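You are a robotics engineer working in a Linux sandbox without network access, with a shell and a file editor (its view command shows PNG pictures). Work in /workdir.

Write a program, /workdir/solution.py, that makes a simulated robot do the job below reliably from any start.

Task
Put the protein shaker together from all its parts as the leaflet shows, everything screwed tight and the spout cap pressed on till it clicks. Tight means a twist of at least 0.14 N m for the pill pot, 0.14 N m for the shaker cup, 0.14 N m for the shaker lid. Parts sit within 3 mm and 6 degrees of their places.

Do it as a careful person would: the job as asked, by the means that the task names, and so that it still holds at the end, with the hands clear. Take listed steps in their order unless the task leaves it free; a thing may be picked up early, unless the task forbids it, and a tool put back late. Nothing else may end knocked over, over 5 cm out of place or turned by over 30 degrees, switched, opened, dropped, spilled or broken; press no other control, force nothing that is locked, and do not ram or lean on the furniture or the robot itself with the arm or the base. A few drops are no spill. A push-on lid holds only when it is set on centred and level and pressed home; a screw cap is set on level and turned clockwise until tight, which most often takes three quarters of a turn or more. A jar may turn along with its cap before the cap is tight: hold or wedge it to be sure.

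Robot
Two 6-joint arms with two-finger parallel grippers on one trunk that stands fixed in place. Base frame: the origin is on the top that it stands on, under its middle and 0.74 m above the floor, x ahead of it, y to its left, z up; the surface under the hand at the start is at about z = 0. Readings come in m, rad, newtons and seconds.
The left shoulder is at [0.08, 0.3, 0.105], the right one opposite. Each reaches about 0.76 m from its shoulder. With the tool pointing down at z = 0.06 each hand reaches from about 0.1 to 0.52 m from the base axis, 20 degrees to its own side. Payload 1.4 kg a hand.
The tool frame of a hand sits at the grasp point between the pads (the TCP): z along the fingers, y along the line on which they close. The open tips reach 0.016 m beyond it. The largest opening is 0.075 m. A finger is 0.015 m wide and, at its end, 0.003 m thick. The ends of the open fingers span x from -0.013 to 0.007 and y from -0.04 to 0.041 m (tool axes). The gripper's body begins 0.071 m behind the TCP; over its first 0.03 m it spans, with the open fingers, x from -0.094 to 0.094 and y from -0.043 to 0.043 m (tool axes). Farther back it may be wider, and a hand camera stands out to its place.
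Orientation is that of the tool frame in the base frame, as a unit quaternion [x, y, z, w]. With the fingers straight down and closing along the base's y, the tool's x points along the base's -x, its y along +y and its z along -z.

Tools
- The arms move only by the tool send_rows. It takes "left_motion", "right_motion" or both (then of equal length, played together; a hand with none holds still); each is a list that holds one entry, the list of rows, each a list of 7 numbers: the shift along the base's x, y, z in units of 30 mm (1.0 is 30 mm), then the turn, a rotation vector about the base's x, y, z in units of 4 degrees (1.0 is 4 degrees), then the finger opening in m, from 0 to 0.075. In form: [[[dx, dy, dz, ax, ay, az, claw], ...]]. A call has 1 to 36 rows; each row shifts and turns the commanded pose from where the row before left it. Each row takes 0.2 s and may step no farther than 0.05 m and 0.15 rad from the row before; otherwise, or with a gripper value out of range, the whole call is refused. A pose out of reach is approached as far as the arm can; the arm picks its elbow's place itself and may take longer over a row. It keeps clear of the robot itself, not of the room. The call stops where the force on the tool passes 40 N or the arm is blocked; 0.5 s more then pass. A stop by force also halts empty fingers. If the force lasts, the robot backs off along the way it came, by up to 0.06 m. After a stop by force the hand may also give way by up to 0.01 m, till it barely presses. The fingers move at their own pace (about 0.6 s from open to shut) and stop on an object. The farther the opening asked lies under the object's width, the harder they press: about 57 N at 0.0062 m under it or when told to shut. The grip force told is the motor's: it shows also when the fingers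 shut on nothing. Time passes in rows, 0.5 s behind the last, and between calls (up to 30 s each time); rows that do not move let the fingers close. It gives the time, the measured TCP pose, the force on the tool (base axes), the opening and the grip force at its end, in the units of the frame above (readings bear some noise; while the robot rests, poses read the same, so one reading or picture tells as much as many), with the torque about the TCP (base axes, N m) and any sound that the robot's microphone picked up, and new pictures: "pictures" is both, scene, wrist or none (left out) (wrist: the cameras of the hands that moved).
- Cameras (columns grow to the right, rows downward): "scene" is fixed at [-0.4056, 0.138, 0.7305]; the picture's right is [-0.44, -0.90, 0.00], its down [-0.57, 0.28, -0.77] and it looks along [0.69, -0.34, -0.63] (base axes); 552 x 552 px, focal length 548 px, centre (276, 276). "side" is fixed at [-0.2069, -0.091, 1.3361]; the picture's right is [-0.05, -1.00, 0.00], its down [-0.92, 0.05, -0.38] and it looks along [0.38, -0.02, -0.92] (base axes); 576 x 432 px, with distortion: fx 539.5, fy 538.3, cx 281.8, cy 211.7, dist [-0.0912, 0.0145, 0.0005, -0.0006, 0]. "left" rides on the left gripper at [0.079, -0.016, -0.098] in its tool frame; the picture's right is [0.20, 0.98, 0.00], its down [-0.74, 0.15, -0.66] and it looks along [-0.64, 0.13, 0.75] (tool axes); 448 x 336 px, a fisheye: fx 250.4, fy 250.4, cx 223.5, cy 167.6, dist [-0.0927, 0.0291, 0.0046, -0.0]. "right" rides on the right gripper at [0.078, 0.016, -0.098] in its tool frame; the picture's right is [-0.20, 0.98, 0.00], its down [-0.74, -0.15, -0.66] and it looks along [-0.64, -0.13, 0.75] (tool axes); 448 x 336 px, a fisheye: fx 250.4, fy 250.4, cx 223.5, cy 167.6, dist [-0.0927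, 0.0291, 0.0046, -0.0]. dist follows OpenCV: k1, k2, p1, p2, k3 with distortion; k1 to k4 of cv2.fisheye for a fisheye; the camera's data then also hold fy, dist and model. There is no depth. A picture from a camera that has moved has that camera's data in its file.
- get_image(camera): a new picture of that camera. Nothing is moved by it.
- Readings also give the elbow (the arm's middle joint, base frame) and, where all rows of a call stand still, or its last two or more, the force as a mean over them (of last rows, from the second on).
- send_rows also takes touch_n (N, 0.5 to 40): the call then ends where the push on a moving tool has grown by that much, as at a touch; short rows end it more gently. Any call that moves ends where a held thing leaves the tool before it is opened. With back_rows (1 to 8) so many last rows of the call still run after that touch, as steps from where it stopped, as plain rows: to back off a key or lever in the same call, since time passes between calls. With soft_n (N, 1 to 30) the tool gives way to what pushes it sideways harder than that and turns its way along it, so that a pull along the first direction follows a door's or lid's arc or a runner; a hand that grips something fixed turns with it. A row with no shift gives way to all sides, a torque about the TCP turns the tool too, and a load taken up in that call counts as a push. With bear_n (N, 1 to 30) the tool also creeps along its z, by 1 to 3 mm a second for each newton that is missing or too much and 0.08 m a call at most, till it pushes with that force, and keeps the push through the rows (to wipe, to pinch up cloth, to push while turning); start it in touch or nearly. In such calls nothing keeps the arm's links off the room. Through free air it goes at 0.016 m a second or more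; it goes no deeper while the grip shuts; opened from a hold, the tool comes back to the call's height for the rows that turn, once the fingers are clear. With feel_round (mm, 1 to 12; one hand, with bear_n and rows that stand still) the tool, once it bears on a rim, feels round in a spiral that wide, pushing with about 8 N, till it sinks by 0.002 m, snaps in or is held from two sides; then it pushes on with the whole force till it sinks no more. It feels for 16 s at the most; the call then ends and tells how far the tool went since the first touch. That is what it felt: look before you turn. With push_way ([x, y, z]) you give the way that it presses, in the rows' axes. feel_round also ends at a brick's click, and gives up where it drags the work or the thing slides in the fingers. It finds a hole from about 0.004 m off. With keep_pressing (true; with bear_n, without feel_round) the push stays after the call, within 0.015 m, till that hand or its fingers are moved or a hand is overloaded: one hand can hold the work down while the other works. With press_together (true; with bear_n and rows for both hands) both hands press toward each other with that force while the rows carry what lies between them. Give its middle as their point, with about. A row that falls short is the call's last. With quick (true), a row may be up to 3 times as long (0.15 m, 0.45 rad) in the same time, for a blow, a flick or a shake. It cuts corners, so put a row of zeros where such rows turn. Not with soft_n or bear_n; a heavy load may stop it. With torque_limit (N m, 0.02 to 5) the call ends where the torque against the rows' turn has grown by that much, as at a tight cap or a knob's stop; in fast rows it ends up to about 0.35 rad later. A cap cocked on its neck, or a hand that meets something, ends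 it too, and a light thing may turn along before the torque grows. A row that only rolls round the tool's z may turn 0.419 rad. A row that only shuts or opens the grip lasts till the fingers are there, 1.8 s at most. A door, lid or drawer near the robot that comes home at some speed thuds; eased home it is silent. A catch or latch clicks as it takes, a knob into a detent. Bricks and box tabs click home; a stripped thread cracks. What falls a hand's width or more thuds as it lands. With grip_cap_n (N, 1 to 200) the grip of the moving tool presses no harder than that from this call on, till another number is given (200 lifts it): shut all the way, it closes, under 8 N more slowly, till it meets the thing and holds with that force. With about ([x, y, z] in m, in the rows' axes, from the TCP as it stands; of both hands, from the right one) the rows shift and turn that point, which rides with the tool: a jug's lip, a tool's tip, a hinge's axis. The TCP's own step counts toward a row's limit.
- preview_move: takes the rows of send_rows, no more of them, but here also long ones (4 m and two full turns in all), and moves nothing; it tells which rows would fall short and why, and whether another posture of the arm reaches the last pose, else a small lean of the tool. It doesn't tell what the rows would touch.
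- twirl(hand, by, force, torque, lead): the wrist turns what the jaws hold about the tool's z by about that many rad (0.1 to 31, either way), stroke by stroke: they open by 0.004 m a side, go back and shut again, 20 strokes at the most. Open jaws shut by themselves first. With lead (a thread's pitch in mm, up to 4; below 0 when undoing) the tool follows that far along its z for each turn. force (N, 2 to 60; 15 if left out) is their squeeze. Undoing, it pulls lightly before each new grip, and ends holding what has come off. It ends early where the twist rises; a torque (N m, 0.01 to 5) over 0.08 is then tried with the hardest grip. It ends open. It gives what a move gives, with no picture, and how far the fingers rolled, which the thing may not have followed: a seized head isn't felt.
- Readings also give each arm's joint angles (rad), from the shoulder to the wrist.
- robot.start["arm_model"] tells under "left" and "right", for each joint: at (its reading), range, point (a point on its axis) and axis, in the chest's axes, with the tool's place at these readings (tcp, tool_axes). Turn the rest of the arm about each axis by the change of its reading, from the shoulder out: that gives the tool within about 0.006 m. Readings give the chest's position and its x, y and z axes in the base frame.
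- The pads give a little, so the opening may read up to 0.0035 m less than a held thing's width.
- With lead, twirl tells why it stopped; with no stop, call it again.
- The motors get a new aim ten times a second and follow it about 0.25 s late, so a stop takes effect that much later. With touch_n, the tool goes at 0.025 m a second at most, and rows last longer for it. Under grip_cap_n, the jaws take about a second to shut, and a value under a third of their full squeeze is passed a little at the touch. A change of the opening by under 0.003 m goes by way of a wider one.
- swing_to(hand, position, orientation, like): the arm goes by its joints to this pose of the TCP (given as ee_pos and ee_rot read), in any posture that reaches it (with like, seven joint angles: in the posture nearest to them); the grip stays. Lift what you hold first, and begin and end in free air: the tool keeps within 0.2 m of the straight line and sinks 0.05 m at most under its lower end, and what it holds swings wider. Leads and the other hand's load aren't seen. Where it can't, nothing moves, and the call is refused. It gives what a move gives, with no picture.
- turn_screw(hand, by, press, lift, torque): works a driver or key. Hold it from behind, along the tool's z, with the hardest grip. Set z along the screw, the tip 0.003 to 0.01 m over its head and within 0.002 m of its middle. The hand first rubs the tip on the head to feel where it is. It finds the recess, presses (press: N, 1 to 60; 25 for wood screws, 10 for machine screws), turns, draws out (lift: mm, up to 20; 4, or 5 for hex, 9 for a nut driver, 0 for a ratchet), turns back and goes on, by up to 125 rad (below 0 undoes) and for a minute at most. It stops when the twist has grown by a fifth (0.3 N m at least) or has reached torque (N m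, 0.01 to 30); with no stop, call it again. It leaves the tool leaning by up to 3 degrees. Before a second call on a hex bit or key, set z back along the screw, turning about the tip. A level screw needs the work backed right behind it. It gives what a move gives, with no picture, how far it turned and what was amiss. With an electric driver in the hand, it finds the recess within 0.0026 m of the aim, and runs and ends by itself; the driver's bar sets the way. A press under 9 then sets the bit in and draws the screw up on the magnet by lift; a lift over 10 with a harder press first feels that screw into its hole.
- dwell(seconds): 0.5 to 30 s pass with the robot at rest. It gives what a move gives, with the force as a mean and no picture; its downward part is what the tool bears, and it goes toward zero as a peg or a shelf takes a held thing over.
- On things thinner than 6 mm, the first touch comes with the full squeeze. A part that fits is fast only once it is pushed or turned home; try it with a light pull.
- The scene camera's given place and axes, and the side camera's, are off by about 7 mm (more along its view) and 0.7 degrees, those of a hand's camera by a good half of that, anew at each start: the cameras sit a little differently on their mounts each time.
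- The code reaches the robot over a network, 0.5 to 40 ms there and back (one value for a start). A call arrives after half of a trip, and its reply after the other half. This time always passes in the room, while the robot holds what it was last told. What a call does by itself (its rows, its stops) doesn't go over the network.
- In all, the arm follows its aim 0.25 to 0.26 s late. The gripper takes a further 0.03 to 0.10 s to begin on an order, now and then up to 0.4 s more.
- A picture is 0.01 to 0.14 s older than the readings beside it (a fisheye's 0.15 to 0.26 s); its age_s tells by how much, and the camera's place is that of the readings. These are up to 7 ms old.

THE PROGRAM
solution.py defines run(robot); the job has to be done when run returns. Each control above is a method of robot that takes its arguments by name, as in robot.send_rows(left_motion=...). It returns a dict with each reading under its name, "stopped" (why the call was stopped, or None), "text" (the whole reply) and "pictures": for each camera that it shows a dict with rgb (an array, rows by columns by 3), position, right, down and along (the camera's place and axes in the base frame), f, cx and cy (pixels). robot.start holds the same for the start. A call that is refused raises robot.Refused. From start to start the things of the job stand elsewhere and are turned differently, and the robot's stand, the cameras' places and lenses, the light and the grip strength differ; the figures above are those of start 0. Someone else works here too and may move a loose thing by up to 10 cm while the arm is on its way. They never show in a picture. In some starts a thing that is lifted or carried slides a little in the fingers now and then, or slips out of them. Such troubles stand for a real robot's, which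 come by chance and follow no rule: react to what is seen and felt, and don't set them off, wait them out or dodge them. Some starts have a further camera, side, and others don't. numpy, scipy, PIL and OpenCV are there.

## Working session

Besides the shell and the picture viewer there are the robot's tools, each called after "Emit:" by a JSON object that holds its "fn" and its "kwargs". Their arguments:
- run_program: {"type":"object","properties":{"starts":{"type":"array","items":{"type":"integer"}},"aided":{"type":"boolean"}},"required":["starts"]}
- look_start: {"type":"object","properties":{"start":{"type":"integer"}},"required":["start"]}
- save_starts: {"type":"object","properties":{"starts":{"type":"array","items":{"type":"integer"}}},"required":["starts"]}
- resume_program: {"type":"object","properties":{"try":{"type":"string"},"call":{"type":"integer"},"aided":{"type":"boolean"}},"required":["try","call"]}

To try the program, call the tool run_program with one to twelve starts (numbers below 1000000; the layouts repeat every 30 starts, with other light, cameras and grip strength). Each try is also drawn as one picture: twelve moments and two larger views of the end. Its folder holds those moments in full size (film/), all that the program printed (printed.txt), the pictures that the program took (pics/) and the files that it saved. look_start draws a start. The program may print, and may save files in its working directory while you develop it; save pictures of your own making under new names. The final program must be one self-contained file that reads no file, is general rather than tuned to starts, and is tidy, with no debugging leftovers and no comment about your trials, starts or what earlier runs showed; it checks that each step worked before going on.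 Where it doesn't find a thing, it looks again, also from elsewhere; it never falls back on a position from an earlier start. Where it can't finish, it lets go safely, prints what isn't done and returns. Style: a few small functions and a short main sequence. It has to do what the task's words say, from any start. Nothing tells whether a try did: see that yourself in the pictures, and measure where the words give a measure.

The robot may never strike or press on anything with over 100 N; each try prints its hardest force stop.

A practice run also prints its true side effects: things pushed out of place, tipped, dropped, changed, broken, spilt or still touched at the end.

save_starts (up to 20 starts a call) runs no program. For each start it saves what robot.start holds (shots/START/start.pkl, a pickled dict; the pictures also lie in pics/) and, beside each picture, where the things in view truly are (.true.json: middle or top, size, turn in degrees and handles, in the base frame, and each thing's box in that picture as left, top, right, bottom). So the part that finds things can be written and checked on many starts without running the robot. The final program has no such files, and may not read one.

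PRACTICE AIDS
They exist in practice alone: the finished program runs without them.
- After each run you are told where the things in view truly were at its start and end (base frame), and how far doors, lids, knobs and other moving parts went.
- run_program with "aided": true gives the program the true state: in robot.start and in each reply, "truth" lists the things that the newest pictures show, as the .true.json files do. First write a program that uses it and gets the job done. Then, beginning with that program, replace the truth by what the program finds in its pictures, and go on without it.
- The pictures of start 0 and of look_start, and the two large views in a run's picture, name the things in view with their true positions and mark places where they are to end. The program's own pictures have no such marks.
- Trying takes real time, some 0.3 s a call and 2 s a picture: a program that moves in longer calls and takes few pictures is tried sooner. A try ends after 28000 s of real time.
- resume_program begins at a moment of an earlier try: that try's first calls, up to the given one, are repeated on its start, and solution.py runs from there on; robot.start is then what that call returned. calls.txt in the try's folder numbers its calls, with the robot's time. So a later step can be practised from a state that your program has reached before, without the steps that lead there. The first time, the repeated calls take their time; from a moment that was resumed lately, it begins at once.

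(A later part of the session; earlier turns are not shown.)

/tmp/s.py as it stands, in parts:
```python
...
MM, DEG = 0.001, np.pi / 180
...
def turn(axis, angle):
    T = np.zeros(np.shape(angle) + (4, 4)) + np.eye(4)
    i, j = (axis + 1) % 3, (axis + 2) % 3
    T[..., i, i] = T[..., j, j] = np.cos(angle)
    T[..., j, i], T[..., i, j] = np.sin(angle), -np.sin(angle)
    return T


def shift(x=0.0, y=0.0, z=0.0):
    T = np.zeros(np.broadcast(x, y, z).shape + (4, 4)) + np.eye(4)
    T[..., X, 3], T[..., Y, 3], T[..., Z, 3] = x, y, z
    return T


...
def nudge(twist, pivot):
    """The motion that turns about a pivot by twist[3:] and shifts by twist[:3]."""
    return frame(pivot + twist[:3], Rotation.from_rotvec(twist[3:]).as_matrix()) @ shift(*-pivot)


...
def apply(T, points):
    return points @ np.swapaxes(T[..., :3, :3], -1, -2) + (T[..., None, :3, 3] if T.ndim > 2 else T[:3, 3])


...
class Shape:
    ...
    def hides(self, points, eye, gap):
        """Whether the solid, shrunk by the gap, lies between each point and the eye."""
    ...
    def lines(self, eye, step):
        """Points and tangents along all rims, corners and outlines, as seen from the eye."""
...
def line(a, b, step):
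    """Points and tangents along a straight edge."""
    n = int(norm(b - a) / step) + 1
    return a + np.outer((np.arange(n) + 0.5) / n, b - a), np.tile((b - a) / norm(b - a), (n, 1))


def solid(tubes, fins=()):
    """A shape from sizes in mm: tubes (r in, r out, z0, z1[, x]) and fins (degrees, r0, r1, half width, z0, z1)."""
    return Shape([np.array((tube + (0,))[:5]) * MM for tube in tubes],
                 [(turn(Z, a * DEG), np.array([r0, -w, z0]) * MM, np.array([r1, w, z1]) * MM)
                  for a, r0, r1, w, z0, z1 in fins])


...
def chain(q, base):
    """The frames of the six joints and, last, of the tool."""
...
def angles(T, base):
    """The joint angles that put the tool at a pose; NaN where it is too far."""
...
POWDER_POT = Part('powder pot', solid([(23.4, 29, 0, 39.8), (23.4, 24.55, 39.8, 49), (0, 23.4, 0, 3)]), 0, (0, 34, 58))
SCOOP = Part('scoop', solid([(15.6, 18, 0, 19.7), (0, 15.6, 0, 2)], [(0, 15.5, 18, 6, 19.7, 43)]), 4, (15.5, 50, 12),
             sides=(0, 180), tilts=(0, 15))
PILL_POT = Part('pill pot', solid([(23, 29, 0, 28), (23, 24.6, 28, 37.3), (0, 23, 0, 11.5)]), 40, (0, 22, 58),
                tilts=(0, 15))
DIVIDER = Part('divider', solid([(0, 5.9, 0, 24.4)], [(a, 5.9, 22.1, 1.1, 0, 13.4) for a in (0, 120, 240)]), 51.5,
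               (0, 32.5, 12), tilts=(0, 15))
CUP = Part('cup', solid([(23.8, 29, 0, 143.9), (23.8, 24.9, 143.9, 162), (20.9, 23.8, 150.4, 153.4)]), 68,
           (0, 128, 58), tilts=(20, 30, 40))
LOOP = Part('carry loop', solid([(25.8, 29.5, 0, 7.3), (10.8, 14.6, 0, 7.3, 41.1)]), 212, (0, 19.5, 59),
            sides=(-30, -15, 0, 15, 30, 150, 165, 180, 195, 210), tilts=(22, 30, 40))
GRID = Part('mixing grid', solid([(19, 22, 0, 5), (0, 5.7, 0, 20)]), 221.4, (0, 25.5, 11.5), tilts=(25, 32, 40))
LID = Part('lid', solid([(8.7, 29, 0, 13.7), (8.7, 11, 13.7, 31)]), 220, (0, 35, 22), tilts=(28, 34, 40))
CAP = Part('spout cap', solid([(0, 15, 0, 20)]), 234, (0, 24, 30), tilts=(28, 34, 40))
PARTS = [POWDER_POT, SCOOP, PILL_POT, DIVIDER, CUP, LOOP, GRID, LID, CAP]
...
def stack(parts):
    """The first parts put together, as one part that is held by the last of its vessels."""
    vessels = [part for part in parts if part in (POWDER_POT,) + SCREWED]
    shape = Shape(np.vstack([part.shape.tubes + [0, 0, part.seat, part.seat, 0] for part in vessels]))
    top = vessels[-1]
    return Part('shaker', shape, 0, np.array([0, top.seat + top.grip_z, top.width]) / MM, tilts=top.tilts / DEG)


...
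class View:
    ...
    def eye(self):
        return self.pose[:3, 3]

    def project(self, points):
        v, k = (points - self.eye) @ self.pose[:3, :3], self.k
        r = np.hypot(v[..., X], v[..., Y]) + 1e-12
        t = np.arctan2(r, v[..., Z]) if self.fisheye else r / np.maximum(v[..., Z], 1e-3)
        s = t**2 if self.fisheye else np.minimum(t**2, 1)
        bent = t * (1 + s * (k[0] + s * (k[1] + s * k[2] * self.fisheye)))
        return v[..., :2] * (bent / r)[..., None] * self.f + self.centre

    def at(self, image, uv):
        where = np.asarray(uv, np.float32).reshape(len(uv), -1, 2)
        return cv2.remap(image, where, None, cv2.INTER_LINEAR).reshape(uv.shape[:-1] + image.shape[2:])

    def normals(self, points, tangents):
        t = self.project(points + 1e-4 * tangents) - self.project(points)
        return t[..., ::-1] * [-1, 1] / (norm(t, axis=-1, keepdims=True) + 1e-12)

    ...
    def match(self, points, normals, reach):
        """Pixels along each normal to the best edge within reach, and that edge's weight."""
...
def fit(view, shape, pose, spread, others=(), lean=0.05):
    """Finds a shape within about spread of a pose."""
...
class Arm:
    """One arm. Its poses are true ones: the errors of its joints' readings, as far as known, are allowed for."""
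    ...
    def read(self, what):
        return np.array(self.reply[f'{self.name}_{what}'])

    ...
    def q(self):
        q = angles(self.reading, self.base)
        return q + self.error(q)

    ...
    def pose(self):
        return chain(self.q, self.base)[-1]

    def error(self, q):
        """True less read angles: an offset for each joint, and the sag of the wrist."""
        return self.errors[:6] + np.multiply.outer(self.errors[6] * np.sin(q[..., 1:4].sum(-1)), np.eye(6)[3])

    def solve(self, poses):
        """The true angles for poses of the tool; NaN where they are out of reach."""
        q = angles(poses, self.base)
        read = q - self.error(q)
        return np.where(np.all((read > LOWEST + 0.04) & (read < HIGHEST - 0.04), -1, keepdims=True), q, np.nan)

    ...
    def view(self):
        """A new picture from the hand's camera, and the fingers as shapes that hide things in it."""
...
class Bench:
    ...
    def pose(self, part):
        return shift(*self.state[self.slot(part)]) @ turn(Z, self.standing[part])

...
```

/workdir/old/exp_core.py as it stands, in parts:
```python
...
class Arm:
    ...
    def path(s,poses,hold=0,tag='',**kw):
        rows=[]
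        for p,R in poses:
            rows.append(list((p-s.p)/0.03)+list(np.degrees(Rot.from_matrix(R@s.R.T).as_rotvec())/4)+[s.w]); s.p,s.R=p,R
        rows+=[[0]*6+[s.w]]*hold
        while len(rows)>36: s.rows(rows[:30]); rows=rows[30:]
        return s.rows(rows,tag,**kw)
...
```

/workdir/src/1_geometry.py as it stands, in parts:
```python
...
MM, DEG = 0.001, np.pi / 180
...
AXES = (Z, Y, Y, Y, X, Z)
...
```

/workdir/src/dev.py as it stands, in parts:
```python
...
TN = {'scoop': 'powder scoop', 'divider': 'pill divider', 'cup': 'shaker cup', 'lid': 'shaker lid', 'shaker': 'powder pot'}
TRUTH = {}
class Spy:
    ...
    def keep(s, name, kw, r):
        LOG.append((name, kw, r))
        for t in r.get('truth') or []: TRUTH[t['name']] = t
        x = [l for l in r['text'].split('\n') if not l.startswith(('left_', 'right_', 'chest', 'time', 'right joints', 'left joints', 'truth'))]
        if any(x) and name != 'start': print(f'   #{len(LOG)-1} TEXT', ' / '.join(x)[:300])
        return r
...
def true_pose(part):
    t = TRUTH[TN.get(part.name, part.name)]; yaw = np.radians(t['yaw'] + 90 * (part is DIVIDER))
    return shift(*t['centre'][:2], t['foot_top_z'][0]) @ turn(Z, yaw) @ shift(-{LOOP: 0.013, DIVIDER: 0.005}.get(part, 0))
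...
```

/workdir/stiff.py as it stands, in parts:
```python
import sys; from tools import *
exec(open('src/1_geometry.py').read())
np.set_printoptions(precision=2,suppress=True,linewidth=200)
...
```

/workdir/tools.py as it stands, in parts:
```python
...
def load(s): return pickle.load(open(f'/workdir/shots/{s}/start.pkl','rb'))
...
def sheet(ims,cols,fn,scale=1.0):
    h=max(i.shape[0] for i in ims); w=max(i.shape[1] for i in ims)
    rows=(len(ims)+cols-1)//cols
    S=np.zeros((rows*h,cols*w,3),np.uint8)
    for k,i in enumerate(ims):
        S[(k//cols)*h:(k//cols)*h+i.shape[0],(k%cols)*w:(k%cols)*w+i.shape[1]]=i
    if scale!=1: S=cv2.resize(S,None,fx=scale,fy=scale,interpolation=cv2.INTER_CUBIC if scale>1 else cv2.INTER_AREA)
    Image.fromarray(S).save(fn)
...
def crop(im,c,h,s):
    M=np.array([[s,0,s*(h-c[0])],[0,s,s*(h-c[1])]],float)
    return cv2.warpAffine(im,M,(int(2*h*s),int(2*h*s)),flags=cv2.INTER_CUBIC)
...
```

View /workdir/v/a.png

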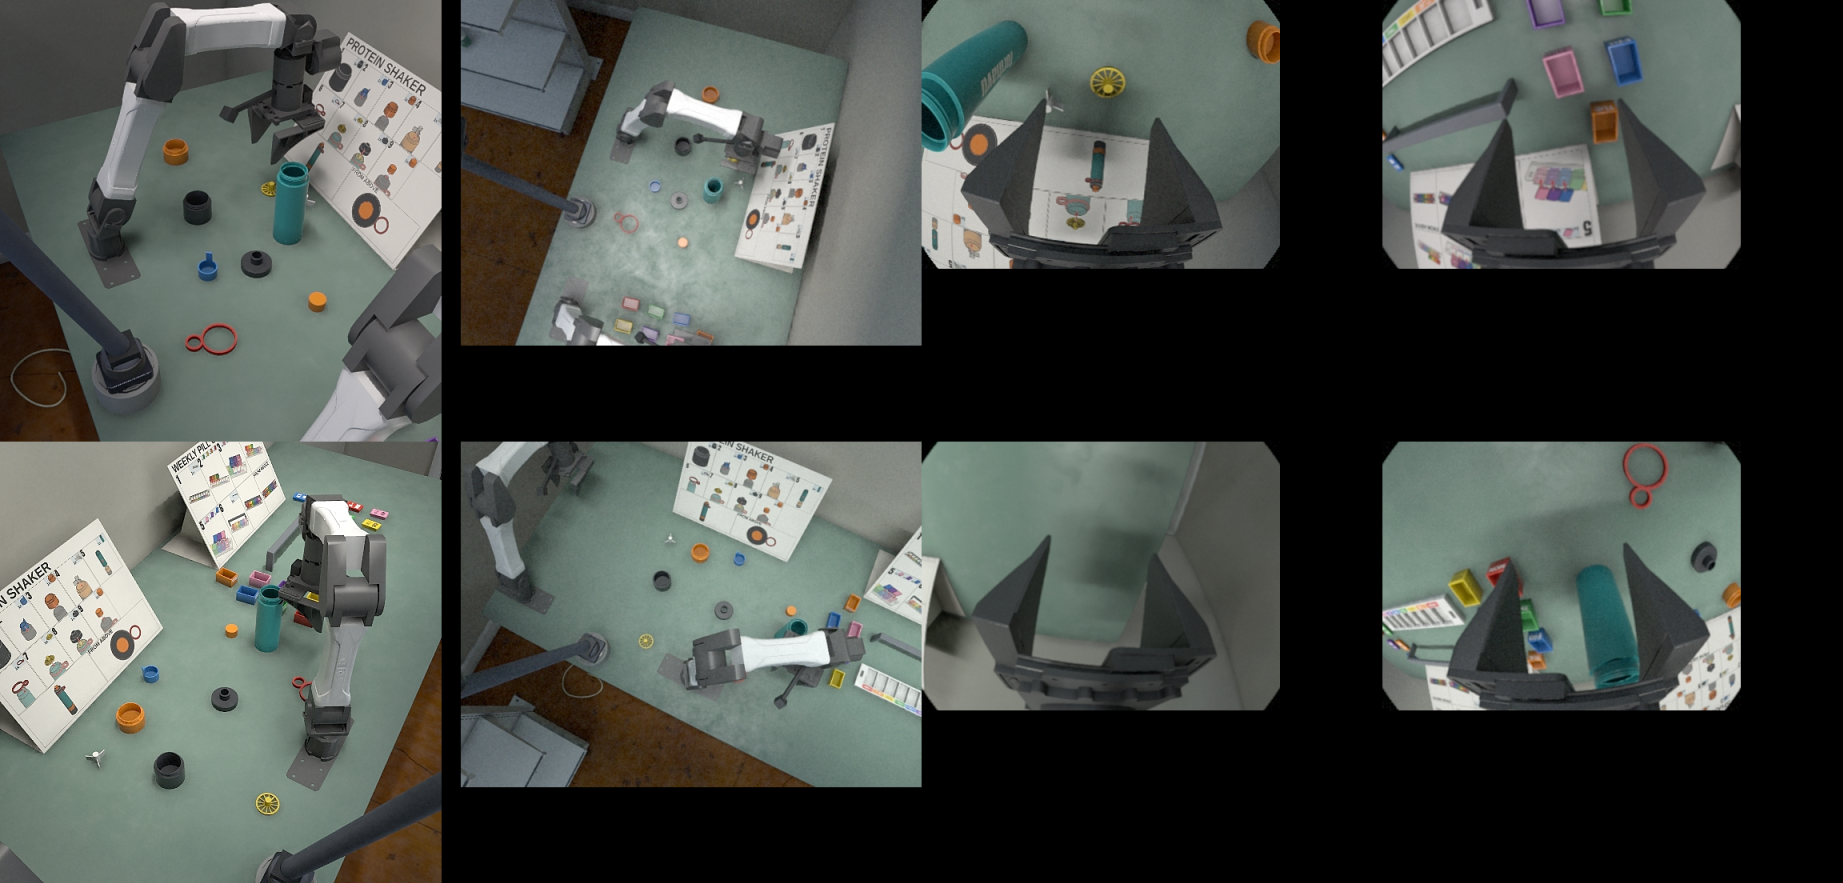

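```bash
cd /workdir && cat > bundle.py <<'E'
# pixel-level bundle: arm offsets, mounts, part sizes, from logs with truth
import sys; from tools import *
from scipy.optimize import least_squares
REPLAY=True
exec(''.join(open(f).read() for f in sorted(glob.glob('src/[1235]_*.py')))); run=None; exec(open('src/dev.py').read())
np.set_printoptions(precision=2)
exec(open('models.py').read())
DIM={p:np.array(d,float) for p,(mk,d) in M.items()}
class R0: pass
OBS=[]; ARMS=[]
for run in sys.argv[1:]:
    L=log(run); r=R0(); r.start=L[0][2]
    for name in ('left','right'):
        arm=Arm(r,name,np.zeros(7)); obs=[]
        for k,(n,kw,rep) in enumerate(L):
            if k and rep.get('pictures') and name in rep['pictures']:
                TRUTH.clear(); TRUTH.update({t['name']:t for t in rep['truth']})
                r.send_rows=lambda **kw:rep
                v,h=arm.view()
                P={p:true_pose(p) for p in PARTS if TN.get(p.name,p.name) in TRUTH}
                if any(abs(T[2,3])>0.001 for T in P.values()): break
                obs.append(dict(rep=rep,view=v,hid=h[0][0],P=P,k=k,run=run,q=angles(arm.reading,arm.base)))
        # bearings
        for it in range(2):
            S=[]
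            for o in obs:
                arm.reply=o['rep']; o['view'].pose=arm.pose@arm.mount; o['seen']=[]
                for p,T in o['P'].items():
                    if norm(T[:3,3]-o['view'].eye)<0.42:
                        s=fit(o['view'],p.shape,T,0.025 if it==0 else 0.006,[(o['hid'],arm.pose)]+[(a.shape,b) for a,b in o['P'].items() if a is not p])
                        if s.score>0.33:
                            c=np.array([0,0,s.height]); S.append((o,apply(inv(o['view'].pose),apply(s.pose,c)),apply(T,c))); o['seen'].append([p,s.pose,s.height])
            def res(x):
                arm.errors=x; out=[]
                for o,a,b in S:
                    b=apply(inv(chain(o['q']+arm.error(o['q']),arm.base)[-1]@arm.mount),b); out.append((a/norm(a)-b/norm(b))/0.004)
                return np.r_[np.ravel(out),x/0.03]
            f=least_squares(res,arm.errors,loss='cauchy',x_scale=0.02); rr=res(f.x)[:-7].reshape(-1,3)
        print(run,name,np.degrees(arm.errors),len(S),'median mrad',np.median(norm(rr,axis=1))*4)
        good={(id(o),tuple(b)) for (o,a,b),e in zip(S,rr) if norm(e)<4}
        for o in obs:
            o['seen']=[s for s in o['seen'] if (id(o),tuple(apply(o['P'][s[0]],np.array([0,0,s[2]])))) in good]; o['arm']=len(ARMS); o['d']=np.eye(4); o['dx']=np.zeros(6)
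        arm.dm=np.zeros(6); arm.mount0=arm.mount; ARMS.append(arm); OBS+=[o for o in obs if o['seen']]
IDX={}; PRI=[]
def slot(key,sd):
    if key not in IDX: IDX[key]=len(PRI)+np.arange(len(sd)); PRI.extend(sd)
    return IDX[key]
for k in range(len(ARMS)): slot(('arm',k),[0.03]*6+[0.01]+[0.0005]*3+[0.002]*3)
for p in DIM: slot(p,[1.5]*len(DIM[p]))
for i,o in enumerate(OBS):
    slot(('v',i),[0.0003]*3+[0.001]*3)
    for p,_,_ in o['seen']: slot((o['run'],p,tuple(o['P'][p][:2,3])),[0.0004,0.0004,0.03])
PRI=np.array(PRI); x=np.zeros(len(PRI))
for k,a in enumerate(ARMS): x[IDX['arm',k][:7]]=a.errors
def cam(o,xa,xv):
    a=ARMS[o['arm']]; a.errors=xa[:7]
    tool=chain(o['q']+a.error(o['q']),a.base)[-1]
    return tool,tool@nudge(xa[7:]+xv,np.zeros(3))@a.mount0
for it in range(7):
    H=np.diag(PRI**-2); g=-x/PRI**2; ims={}; tot=[]
    for i,o in enumerate(OBS):
        ia,iv=IDX['arm',o['arm']],IDX['v',i]; v=o['view']; tool,C=cam(o,x[ia],x[iv])
        Cs=[cam(o,x[ia]+1e-6*e,x[iv])[1] for e in np.eye(13)]
        for p,_,_ in o['seen']:
            ip=IDX[o['run'],p,tuple(o['P'][p][:2,3])]; T=shift(*x[ip][:2])@o['P'][p]@turn(Z,x[ip][2]); v.pose=C
            d=DIM[p]+x[IDX[p]]; sh=M[p][0](d); eye=apply(inv(T),v.eye); st=2*norm(eye)/250
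            Q,Tn=sh.lines(eye,st); W=apply(T,Q); keep=~sh.hides(Q,eye,0.3*MM)&(v.at(v.free,v.project(W))>0.5)
            for a,b in [(o['hid'],tool)]+[(a.shape,b) for a,b in o['P'].items() if a is not p]: keep&=~a.hides(apply(inv(b),W),apply(inv(b),v.eye),-0.001)
            if keep.sum()<12: continue
            n=v.normals(W,Tn@T[:3,:3].T); uv=v.project(W); D=lambda W2:((v.project(W2)-uv)*n).sum(1)
            Jd=[]
            for e in np.eye(len(d)):
                Q2=next(iter(M[p][0](d+1e-4*e).lines(eye,st))); Jd.append(D(apply(T,Q2))/1e-4 if len(Q2)==len(Q) else 0*n[:,0])
            Jp=[D(W+[1e-6,0,0])/1e-6,D(W+[0,1e-6,0])/1e-6,D(apply(T@turn(Z,1e-6),Q))/1e-6*(not p.round)]
            Ja=[]
            for C2 in Cs: v.pose=C2; Ja.append(D(W)/1e-6)
            v.pose=C
            J=np.array(Ja+Ja[7:]+Jp+Jd).T[keep]; ii=np.r_[ia,iv,ip,IDX[p]]; reach=(3,3,2,2,1.5,1.5,1.5)[it]
            off,w=v.match(W[keep],n[keep],reach); w=w/(1+(3*off/reach)**2); tot.append(w.mean()); w=w*2*(0.15/norm(eye))**2
            H[np.ix_(ii,ii)]+=J.T@(J*w[:,None]); g[ii]+=J.T@(w*off)
            if it==6:
                u=uv[keep]; c=(u.min(0)+u.max(0))/2; h=np.ptp(u,axis=0).max()/2+6; z=190/h
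                im=gam(crop(o['rep']['pictures'][ARMS[o['arm']].name]['rgb'],c,h,z)).copy()[:379,:379]; raw=im.copy()
                for a in (u-c+h)*z: cv2.circle(im,(int(round(a[0])),int(round(a[1]))),1,(255,255,0),-1)
                ims.setdefault(p,[]).append((norm(eye),im,raw))
                s=fit(v,sh,T,0.004,[(o['hid'],tool)]+[(a.shape,b) for a,b in o['P'].items() if a is not p],lean=0.02); c=np.array([0,0,s.height])
                o.setdefault('ratio',{})[p]=(norm(eye),norm(apply(s.pose,c)-v.eye)/norm(apply(T,c)-v.eye)-1,s.score)
    x+=np.linalg.solve(H,g); print(it,np.mean(tot))
for k,a in enumerate(ARMS): print(np.degrees(x[IDX['arm',k]][:7]),x[IDX['arm',k]][7:]*1e3)
print('view sd',np.std([x[IDX['v',i]] for i in range(len(OBS))],0)*1e3)
for p in DIM:
    r=np.array([o['ratio'][p] for o in OBS if p in o.get('ratio',{})]); near=r[:,0]<0.22
    print(p.name,DIM[p]+x[IDX[p]],'depth %% near %.1f+-%.1f (%d) far %.1f+-%.1f score %.2f'%(100*r[near,1].mean(),100*r[near,1].std(),near.sum(),100*r[~near,1].mean(),100*r[~near,1].std(),r[:,2].mean()))
pickle.dump({p.name:sorted(v,key=lambda a:a[0]) for p,v in ims.items()},open('/tmp/ims.pkl','wb'))
sheet([a[1] for p in DIM for a in sorted(ims[p],key=lambda a:a[0])[:1]],5,'v/a.png')
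E
cat > models.py <<'E'
M={POWDER_POT:(lambda d:solid([(d[0],d[5],0,d[1]),(d[0],d[2],d[1],d[4]),(0,d[0],0,d[3])]),[23.4,39.8,24.55,3,49,29]),
PILL_POT:(lambda d:solid([(d[0],d[5],0,d[1]),(d[0],d[2],d[1],d[4]),(0,d[0],0,d[3])]),[23,28,24.6,11.5,37.3,29]),
CUP:(lambda d:solid([(d[0],d[5],0,d[1]),(d[0],d[2],d[1],d[6]),(d[4],d[0],d[3]-3,d[3])]),[23.8,143.9,24.9,153.4,20.9,29,162]),
LID:(lambda d:solid([(d[0],d[4],0,d[1]),(d[0],d[2],d[1],d[3])]),[8.7,13.7,11,31,29]),
CAP:(lambda d:solid([(0,d[1],0,d[0])]),[20,15]),
LOOP:(lambda d:solid([(d[0],d[5],0,d[4]),(d[1],d[2],0,d[4],d[3])]),[25.8,10.8,14.6,41.1,7.3,29.5]),
GRID:(lambda d:solid([(d[0],d[4],0,d[1]),(0,d[2],0,d[3])]),[19,5,5.7,20,22]),
DIVIDER:(lambda d:solid([(0,d[0],0,d[4])],[(a,d[0],d[1],d[2],0,d[3]) for a in (0,120,240)]),[5.9,22.1,1.1,13.4,24.4]),
SCOOP:(lambda d:solid([(d[0],d[5],0,d[1]),(0,d[0],0,d[7])],[(0,d[2],d[3],d[4],d[1],d[6])]),[15.6,19.7,15.5,18,6,18,43,2])}
E
time python3 bundle.py 014_start9 014_start0 013_start4
```

```text
014_start9 left [-1.21  0.03 -0.13 -1.73 -2.27 -0.36  0.1 ] 70 median mrad 9.506397544544996
014_start9 right [-1.1   1.36 -1.9   2.11 -1.09  4.75  1.8 ] 87 median mrad 8.363766697003689
014_start0 left [-0.49  0.63  0.21 -0.65 -1.64  0.69  0.56] 82 median mrad 5.138838475272787
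014_start0 right [-0.8   1.81 -1.15  2.29  1.72 -3.07  1.73] 99 median mrad 16.990148789542246
013_start4 left [0. 0. 0. 0. 0. 0. 0.] 0 median mrad nan
013_start4 right [0. 0. 0. 0. 0. 0. 0.] 0 median mrad nan
0 0.4368717766721579
1 0.5189485506833852
2 0.4708463780844443
3 0.4914817433506324
4 0.43601713075863746
5 0.4387274366143207
6 0.4414899575253197
[-1.44  0.13 -0.11 -1.69 -2.77 -0.32 -0.09] [ 0.9  -1.21 -1.35 -4.33 -8.88  0.83]
[-1.22  0.93 -0.97  1.46 -1.17  4.87  1.29] [-0.37  0.09 -0.27 -0.54 -2.2   0.31]
[-0.68  0.61  0.36 -0.71 -1.81  0.69  0.38] [-0.21  0.   -0.7  -4.51  1.59  0.05]
[-0.71  2.16 -1.67  2.58  1.73 -3.12  2.2 ] [ 0.15 -0.45  0.53 -2.5   4.46  0.08]
[0. 0. 0. 0. 0. 0. 0.] [0. 0. 0. 0. 0. 0.]
[0. 0. 0. 0. 0. 0. 0.] [0. 0. 0. 0. 0. 0.]
view sd [0.61 0.49 0.45 0.92 0.97 1.18]
powder pot [23.6  38.41 23.6   2.39 48.75 28.58] depth % near 0.4+-0.3 (3) far 0.1+-1.0 score 0.48
pill pot [22.74 28.26 24.47 12.45 37.46 28.97] depth % near -0.4+-0.7 (5) far 0.3+-0.8 score 0.47
cup [ 23.98 144.36  24.93 153.17  20.87  28.84 161.61] depth % near 1.2+-0.0 (1) far 0.2+-0.7 score 0.56
lid [ 8.69 14.35 10.1  32.02 28.67] depth % near 0.2+-0.0 (1) far 0.0+-0.2 score 0.59
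spout cap [19.27 14.84] depth % near -0.1+-0.5 (7) far -0.0+-0.5 score 0.77
carry loop [25.66 10.59 14.52 41.41  6.87 29.57] depth % near 0.1+-0.7 (6) far 0.0+-0.4 score 0.59
mixing grid [19.14  4.28  5.74 19.05 22.16] depth % near -0.2+-1.5 (8) far -0.3+-0.8 score 0.58
divider [ 6.02 21.74  0.93 12.71 24.18] depth % near 0.3+-0.6 (4) far 0.1+-0.2 score 0.47
scoop [16.04 20.14 17.65 17.86  5.9  17.2  43.48  1.08] depth % near nan+-nan (0) far 0.0+-0.3 score 0.47
numpy/_core/fromnumeric.py:3860: RuntimeWarning: Mean of empty slice.
  return _methods._mean(a, axis=axis, dtype=dtype,
numpy/_core/_methods.py:144: RuntimeWarning: invalid value encountered in scalar divide
  ret = ret.dtype.type(ret / rcount)
/workdir/bundle.py:93: RuntimeWarning: Mean of empty slice.
  print(p.name,DIM[p]+x[IDX[p]],'depth %% near %.1f+-%.1f (%d) far %.1f+-%.1f score %.2f'%(100*r[near,1].mean(),100*r[near,1].std(),near.sum(),100*r[~near,1].mean(),100*r[~near,1].std(),r[:,2].mean()))
numpy/_core/_methods.py:222: RuntimeWarning: Degrees of freedom <= 0 for slice
  ret = _var(a, axis=axis, dtype=dtype, out=out, ddof=ddof,
numpy/_core/_methods.py:180: RuntimeWarning: invalid value encountered in divide
  arrmean = um.true_divide(arrmean, div, out=arrmean,
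numpy/_core/_methods.py:214: RuntimeWarning: invalid value encountered in scalar divide
  ret = ret.dtype.type(ret / rcount)

real	1m10.379s
user	1m8.621s
sys	0m1.986s
```

View /workdir/v/a.png

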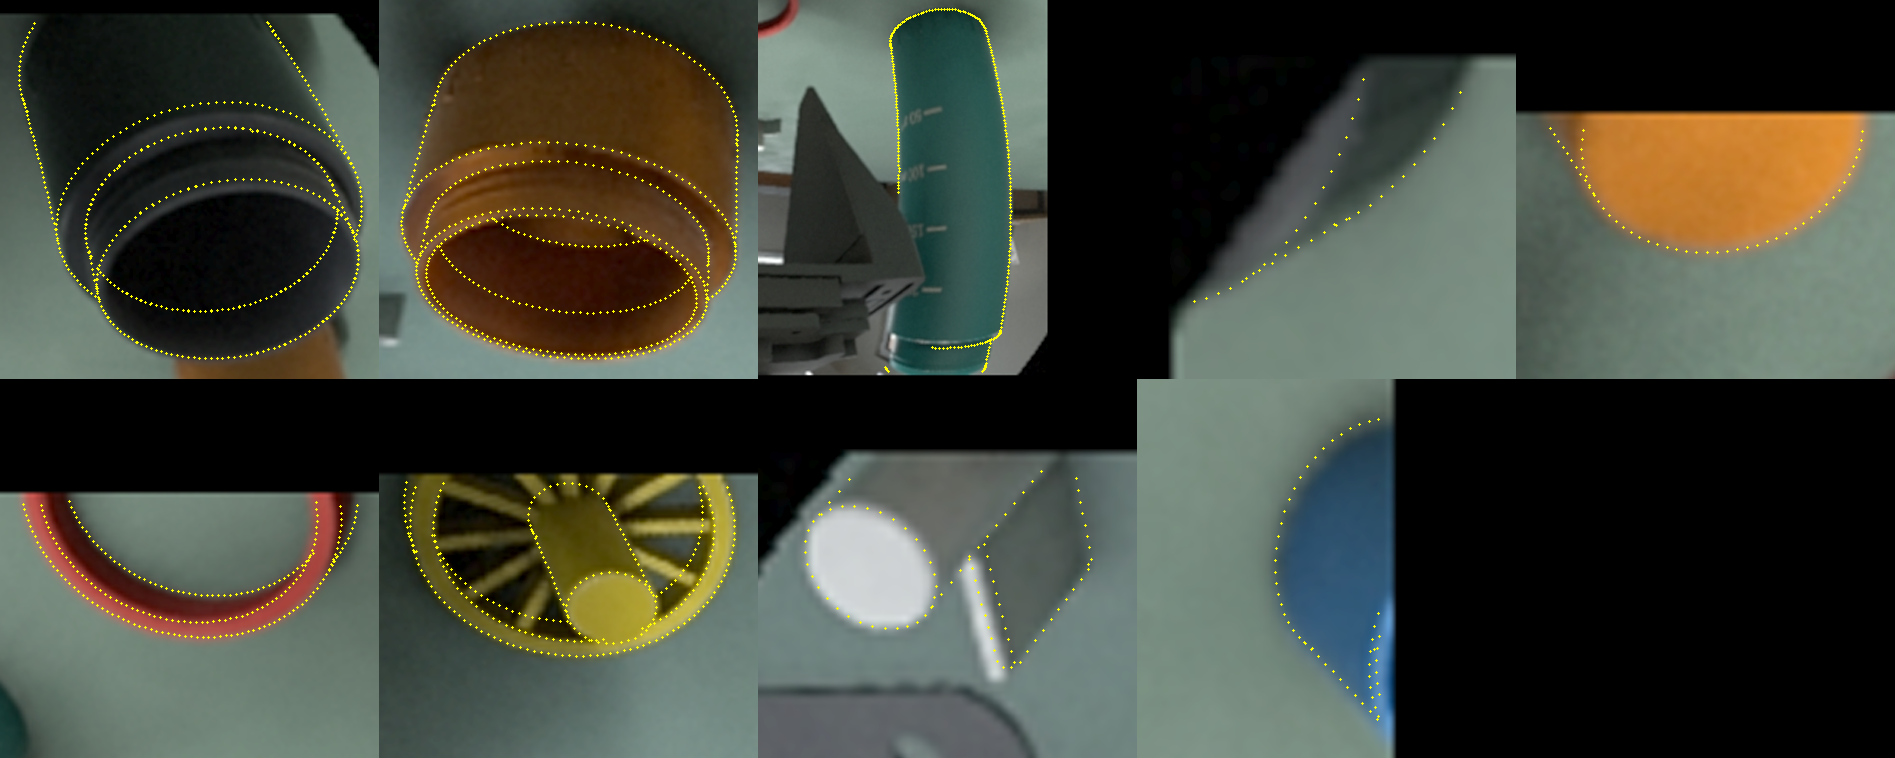

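```bash
cd /workdir && cat > bear.py <<'E'
# collects bearings (camera frame point, true point) from logs -> /tmp/bear_RUN.pkl
import sys; from tools import *
REPLAY=True
exec(''.join(open(f).read() for f in sorted(glob.glob('src/[1235]_*.py')))); run=None; exec(open('src/dev.py').read())
class R0: pass
for run in sys.argv[1:]:
    L=log(run); r=R0(); r.start=L[0][2]; OUT={}
    for name in ('left','right'):
        arm=Arm(r,name,np.zeros(7)); S=[]; qs=[angles(arm.reading,arm.base)]; way=np.zeros(6)
        for k,(n,kw,rep) in enumerate(L):
            if k and name+'_motion' in kw:
                T=arm.reading; path=[T]
                for row in kw[name+'_motion'][0]: T=nudge(np.array(row[:6])*([0.03]*3+[4*DEG]*3),T[:3,3])@T; path.append(T)
                for dq in np.diff(angles(np.array(path),arm.base),axis=0): way=np.clip(way+np.nan_to_num(dq),-0.02,0.02)
            arm.reply=rep
            if k and rep.get('pictures') and name in rep['pictures']:
                TRUTH.clear(); TRUTH.update({t['name']:t for t in rep['truth']}); r.send_rows=lambda **kw:rep
                v,h=arm.view(); P={p:true_pose(p) for p in PARTS if TN.get(p.name,p.name) in TRUTH}
                for p,T in P.items():
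                    uv=v.project(T[:3,3]+[0,0,p.height/2])
                    if norm(T[:3,3]-v.eye)<0.45 and 25<uv[0]<423 and 25<uv[1]<311:
                        s=fit(v,p.shape,T,0.03,h+[(a.shape,b) for a,b in P.items() if a is not p],lean=0.08)
                        if s.score>0.36: c=np.array([0,0,s.height]); S.append((k,p.name,angles(arm.reading,arm.base),way/0.02,apply(inv(v.pose),apply(s.pose,c)),apply(T,c)))
        OUT[name]=(arm.mount,arm.base,S)
    pickle.dump(OUT,open(f'/tmp/bear_{run}.pkl','wb'))
E
cat > bear2.py <<'E'
import sys; from tools import *
from scipy.optimize import least_squares
exec(open('src/1_geometry.py').read()); np.set_printoptions(precision=1,suppress=True,linewidth=220)
def grav(q,base):
    F=chain(q,base); C=[(1,[0,0,.13],1.2),(2,[-.05,0,.12],.9),(3,[-.01,0,.05],.4),(4,[0,0,.02],.4),(5,[.015,0,.08],.6)]
    return np.stack([sum(m*(F[j][:,:3,AXES[j]]*np.cross((F[k]@np.r_[c,1])[:,:3]-F[j][:,:3,3],[0,0,-9.81])).sum(1) for k,c,m in C if k>=j) for j in range(6)],1)
for run in sys.argv[1:]:
  for name,(mount,base,S) in pickle.load(open(f'/tmp/bear_{run}.pkl','rb')).items():
    K=np.array([s[0] for s in S]); q,way,a,b=[np.array([s[i] for s in S]) for i in (2,3,4,5)]; g=grav(q,base); a=a/norm(a,axis=1,keepdims=True)
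    def res(x):
        C=chain(q+x[:6]+x[6:12]*g+x[12:18]*np.tanh(g/0.05)+x[18:24]*way+x[24:30]*(q-q.mean(0)),base)[-1]@nudge(x[30:36],np.zeros(3))@mount
        p=np.einsum('nji,nj->ni',C[:,:3,:3],b-C[:,:3,3]); return p/norm(p,axis=1,keepdims=True)-a
    print(run,name,len(S))
    for tag,sd in (('off',(0,0,0,0,0)),('comp',(1,0,0,0,0)),('play',(0,1,0,0,0)),('way',(0,0,1,0,0)),('gain',(0,0,0,1,0)),('mount',(0,0,0,0,1)),('all',(1,1,1,1,1))):
        P=np.r_[[0.04]*6,np.repeat(np.array(sd[:4])*[0.03,0.02,0.02,0.02],6),sd[4]*np.array([.003]*3+[.01]*3)]; x=np.zeros(36)
        for sc in (0.02,0.004): x=least_squares(lambda y:np.r_[res(y*P).ravel()/sc,y*0.004/sc],x,loss='soft_l1').x
        e=norm(res(x*P),axis=1)*1e3; x=x*P
        print('  %5s med %.1f p80 %.1f'%(tag,np.median(e),np.percentile(e,80)),np.degrees(x[:6]),*[np.degrees(x[6+6*i:12+6*i]) if i<4 else x[30:]*1e3 for i in range(5) if sd[i]])
E
(python3 bear.py 014_start9 & python3 bear.py 014_start0; wait); python3 bear2.py 014_start9 014_start0
```

```text
014_start9 left 65
    off med 10.7 p80 15.9 [-1.3  0.2 -0.4 -1.5 -2.3 -0.4]
   comp med 7.1 p80 12.2 [-1.2 -2.1  2.8 -2.8 -2.2 -0.1] [ 0.   0.1 -0.3  1.   1.1 -0.1]
   play med 10.5 p80 16.7 [-1.3  0.1 -0.3 -1.5 -2.2 -0.3] [ 0.   0.  -0.1  0.1  0.2 -0.8]
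    way med 8.4 p80 14.3 [-1.5 -0.4  0.6 -2.2 -2.7 -0.4] [ 0.1  0.1 -0.2 -0.1  0.2 -0.1]
   gain med 6.4 p80 12.4 [-1.2 -1.4  1.3 -2.5 -2.2 -0.1] [ 0.4  0.5 -0.4 -0.7 -0.3  0.1]
  mount med 5.9 p80 9.7 [-0.8  0.5  0.2 -2.1 -1.5 -0.1] [ -0.3  -3.9  -4.  -27.2 -15.2   1. ]
    all med 3.8 p80 6.0 [-1.1 -0.4  0.5 -2.3 -1.9 -0.4] [-0.  -0.1  0.1 -0.1 -0.1  0. ] [ 0.  -0.1  0.1 -0.1  0.8  0.3] [ 0.1 -0.  -0.  -0.   0.5 -0.1] [ 0.1  1.3 -0.  -0.9  0.1  0.1] [ -0.2  -2.6  -0.3 -23.8  -0.    0.5]
014_start9 right 70
    off med 9.1 p80 13.2 [-1.1  1.1 -1.5  2.2 -1.1  4.8]
   comp med 8.2 p80 12.0 [-1.1  0.6  1.1  1.7 -1.1  4.8] [-0.   0.1 -0.5  1.9  0.2  0. ]
   play med 7.8 p80 12.0 [-1.1  0.9 -1.1  1.2 -1.1  4.8] [-0.   0.2 -0.2  0.9 -0.2 -0.3]
    way med 8.3 p80 12.7 [-1.1  1.4 -1.8  2.6 -1.2  4.7] [-0.  -0.2 -0.1 -0.3  0.   0.1]
   gain med 8.3 p80 13.2 [-1.1  0.7 -1.   2.  -1.1  4.8] [-0.   0.  -0.4 -0.7  0.2 -0.2]
  mount med 7.6 p80 12.6 [-1.   1.7 -1.   1.6 -0.9  4.7] [ -2.1  -1.3  -6.1 -10.   -4.3   3. ]
    all med 4.8 p80 9.2 [-1.1 -0.3 -0.2 -1.3 -1.1  4.6] [ 0.   0.   0.2  2.  -0.7 -0. ] [ 0.  -0.1 -0.   0.6 -0.2 -0.1] [-0.1 -0.1  0.1  0.   0.   0.2] [ 0.2  0.  -0.4  1.4  0.6 -0.6] [-1.  -0.7 -2.  -7.1 18.6  2.6]
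014_start0 left 71
    off med 5.4 p80 7.6 [-0.6  0.6  0.4 -0.6 -1.8  0.6]
   comp med 5.3 p80 7.6 [-0.6  0.8  0.9 -0.5 -1.8  0.5] [ 0.  -0.  -0.2  0.5  0.5 -0. ]
   play med 5.5 p80 7.5 [-0.6  0.5  0.2 -0.7 -1.9  0.5] [-0.   0.1  0.1  0.2  0.1 -0.2]
    way med 5.2 p80 7.3 [-0.6  0.8 -0.  -0.3 -1.8  0.5] [-0.   0.   0.1  0.  -0.1  0.1]
   gain med 5.3 p80 8.3 [-0.6  0.8 -0.2 -0.2 -1.8  0.5] [-0.   0.   0.1 -0.1 -0.4  0. ]
  mount med 5.4 p80 7.5 [-0.6  0.6  0.4 -0.8 -1.7  0.5] [-0.2  0.5 -1.2 -3.4  2.4  0.3]
    all med 4.8 p80 7.2 [-0.7  0.   0.5 -0.6 -1.8  0.5] [-0.   0.1 -0.1  0.2 -0.1  0. ] [0.  0.  0.1 0.1 0.  0.1] [-0.   0.1  0.1  0.1 -0.2  0.1] [ 0.2 -0.7 -0.3 -0.3  0.  -0.1] [-0.8  0.3  0.5 -2.1  1.6  0.4]
014_start0 right 78
    off med 18.7 p80 34.3 [-0.8  1.8 -1.2  3.   1.7 -3.1]
   comp med 12.9 p80 27.1 [-0.7  3.5 -1.5  3.   1.9 -2.9] [ 0.  -0.3 -0.1  0.6 -2.  -0.2]
   play med 19.0 p80 33.2 [-0.9  1.4 -0.9  2.7  1.7 -3.1] [-0.   0.3 -0.2  0.1 -0.1  1.3]
    way med 16.5 p80 31.1 [-0.9  1.9 -1.8  3.4  1.5 -3.2] [-0.4 -0.5  0.   0.1 -0.4 -0.3]
   gain med 9.2 p80 17.9 [-1.1  3.  -1.7  2.6  1.5 -3.3] [-2.  -2.3 -0.3  0.1  0.2 -0.3]
  mount med 13.5 p80 27.9 [ 0.   1.1 -0.3  2.6  1.9 -2.6] [-4.9 -5.1  0.1  0.1 15.6 -0.6]
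    all med 8.1 p80 14.5 [-0.9  2.1 -3.4 -0.7  1.5 -3.3] [-0.  -0.1  0.5  1.2  0.4 -0.1] [ 0.   0.4 -0.5  3.2  0.1 -5.8] [-0.1 -0.2 -0.1  0.2 -0.3  0.1] [-2.1 -1.2 -0.6  0.9  0.2 -1.4] [-1.2 -1.1  4.   4.7 -3.2 -1.6]
```

```bash
cd /workdir && cat > bear3.py <<'E'
import sys; sys.argv=sys.argv[:1]+[]; exec(open('bear2.py').read())
import itertools
im=[]
for run in ('014_start9','014_start0'):
  L=log(run)
  for name,(mount,base,S) in pickle.load(open(f'/tmp/bear_{run}.pkl','rb')).items():
    print(run,name,{k:v for k,v in L[0][2]['pictures'][name].items() if k in('f','fy','cx','cy','dist','age_s')})
    K=np.array([s[0] for s in S]); q,way,a,b=[np.array([s[i] for s in S]) for i in (2,3,4,5)]; a=a/norm(a,axis=1,keepdims=True)
    def res(x,tw=np.zeros(6)):
        C=chain(q+x,base)[-1]@nudge(tw,np.zeros(3))@mount
        p=np.einsum('nji,nj->ni',C[:,:3,:3],b-C[:,:3,3]); return p/norm(p,axis=1,keepdims=True)-a
    x=least_squares(lambda y:res(y).ravel()/0.005,np.zeros(6),loss='soft_l1').x; r=res(x)
    I=np.full((400,480,3),255,np.uint8); rng=np.random.default_rng(1)
    for k in np.unique(K):
        col=rng.integers(0,200,3).tolist()
        for u,e in zip(a[K==k],r[K==k]):
            p=u[:2]*280+[240,200]; cv2.circle(I,p.astype(int),2,col,-1); cv2.line(I,p.astype(int),(p+e[:2]*1500).astype(int),col,1); cv2.putText(I,str(k),p.astype(int),0,0.3,col)
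        if (K==k).sum()>=5:
            f=least_squares(lambda y:np.r_[res(x,y)[K==k].ravel()/0.003,y/([.01]*3+[.03]*3)],np.zeros(6),loss='soft_l1')
            if run[-1]=='0' and name=='right':print('  ',k,(K==k).sum(),'before %.1f after %.1f'%(np.median(norm(r[K==k],axis=1))*1e3,np.median(norm(res(x,f.x)[K==k],axis=1))*1e3),f.x[:3]*1e3,np.degrees(f.x[3:]),np.degrees(q[K==k][0]))
    im.append(I)
sheet(im,4,'v/a.png')
E
python3 bear3.py
```

```text
014_start9 left {'f': 250.4, 'cx': 223.5, 'cy': 167.6, 'fy': 250.4, 'dist': array([-0.1,  0. ,  0. , -0. ]), 'age_s': 0.237}
014_start9 right {'f': 250.4, 'cx': 223.5, 'cy': 167.6, 'fy': 250.4, 'dist': array([-0.1,  0. ,  0. , -0. ]), 'age_s': 0.222}
014_start0 left {'f': 250.4, 'cx': 223.5, 'cy': 167.6, 'fy': 250.4, 'dist': array([-0.1,  0. ,  0. , -0. ]), 'age_s': 0.201}
014_start0 right {'f': 250.4, 'cx': 223.5, 'cy': 167.6, 'fy': 250.4, 'dist': array([-0.1,  0. ,  0. , -0. ]), 'age_s': 0.169}
   17 6 before 27.3 after 1.3 [-4.6 -6.4  8.1] [ 0.5  0.1 -0.6] [ 85.5 -28.6 118.8  81.1  18.4  64.3]
   21 5 before 17.5 after 0.9 [-2.   4.6 -2.1] [ 0.1  0.1 -0.5] [34.5 16.4 79.4 80.7 -0.9 55.3]
   23 6 before 12.9 after 0.9 [-3.5 -3.7  9.8] [-0.5 -0.4 -0.1] [-13.2 -28.3 123.6  84.9 -46.2 -93. ]
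   27 5 before 9.7 after 0.5 [ 0.7 -2.8  5. ] [ 0.2  0.  -0.1] [ 35.  -28.5 118.4  77.3 -19.5 -61.8]
   59 6 before 14.7 after 1.1 [-4.8 -6.   6.2] [ 0.3  0.2 -0.6] [ 68.  -28.6 135.4  62.    5.1  41.7]
   77 6 before 19.7 after 3.6 [-5.8  3.3  6.5] [ 0.  -1.3 -0.5] [ 26.5 -18.3 131.1  53.7   2.2  21.4]
   79 5 before 15.3 after 1.2 [-3.  3.  9.] [-0.4  0.1 -0.2] [ 40.9 -36.2 143.   47.6  21.4  46.7]
```

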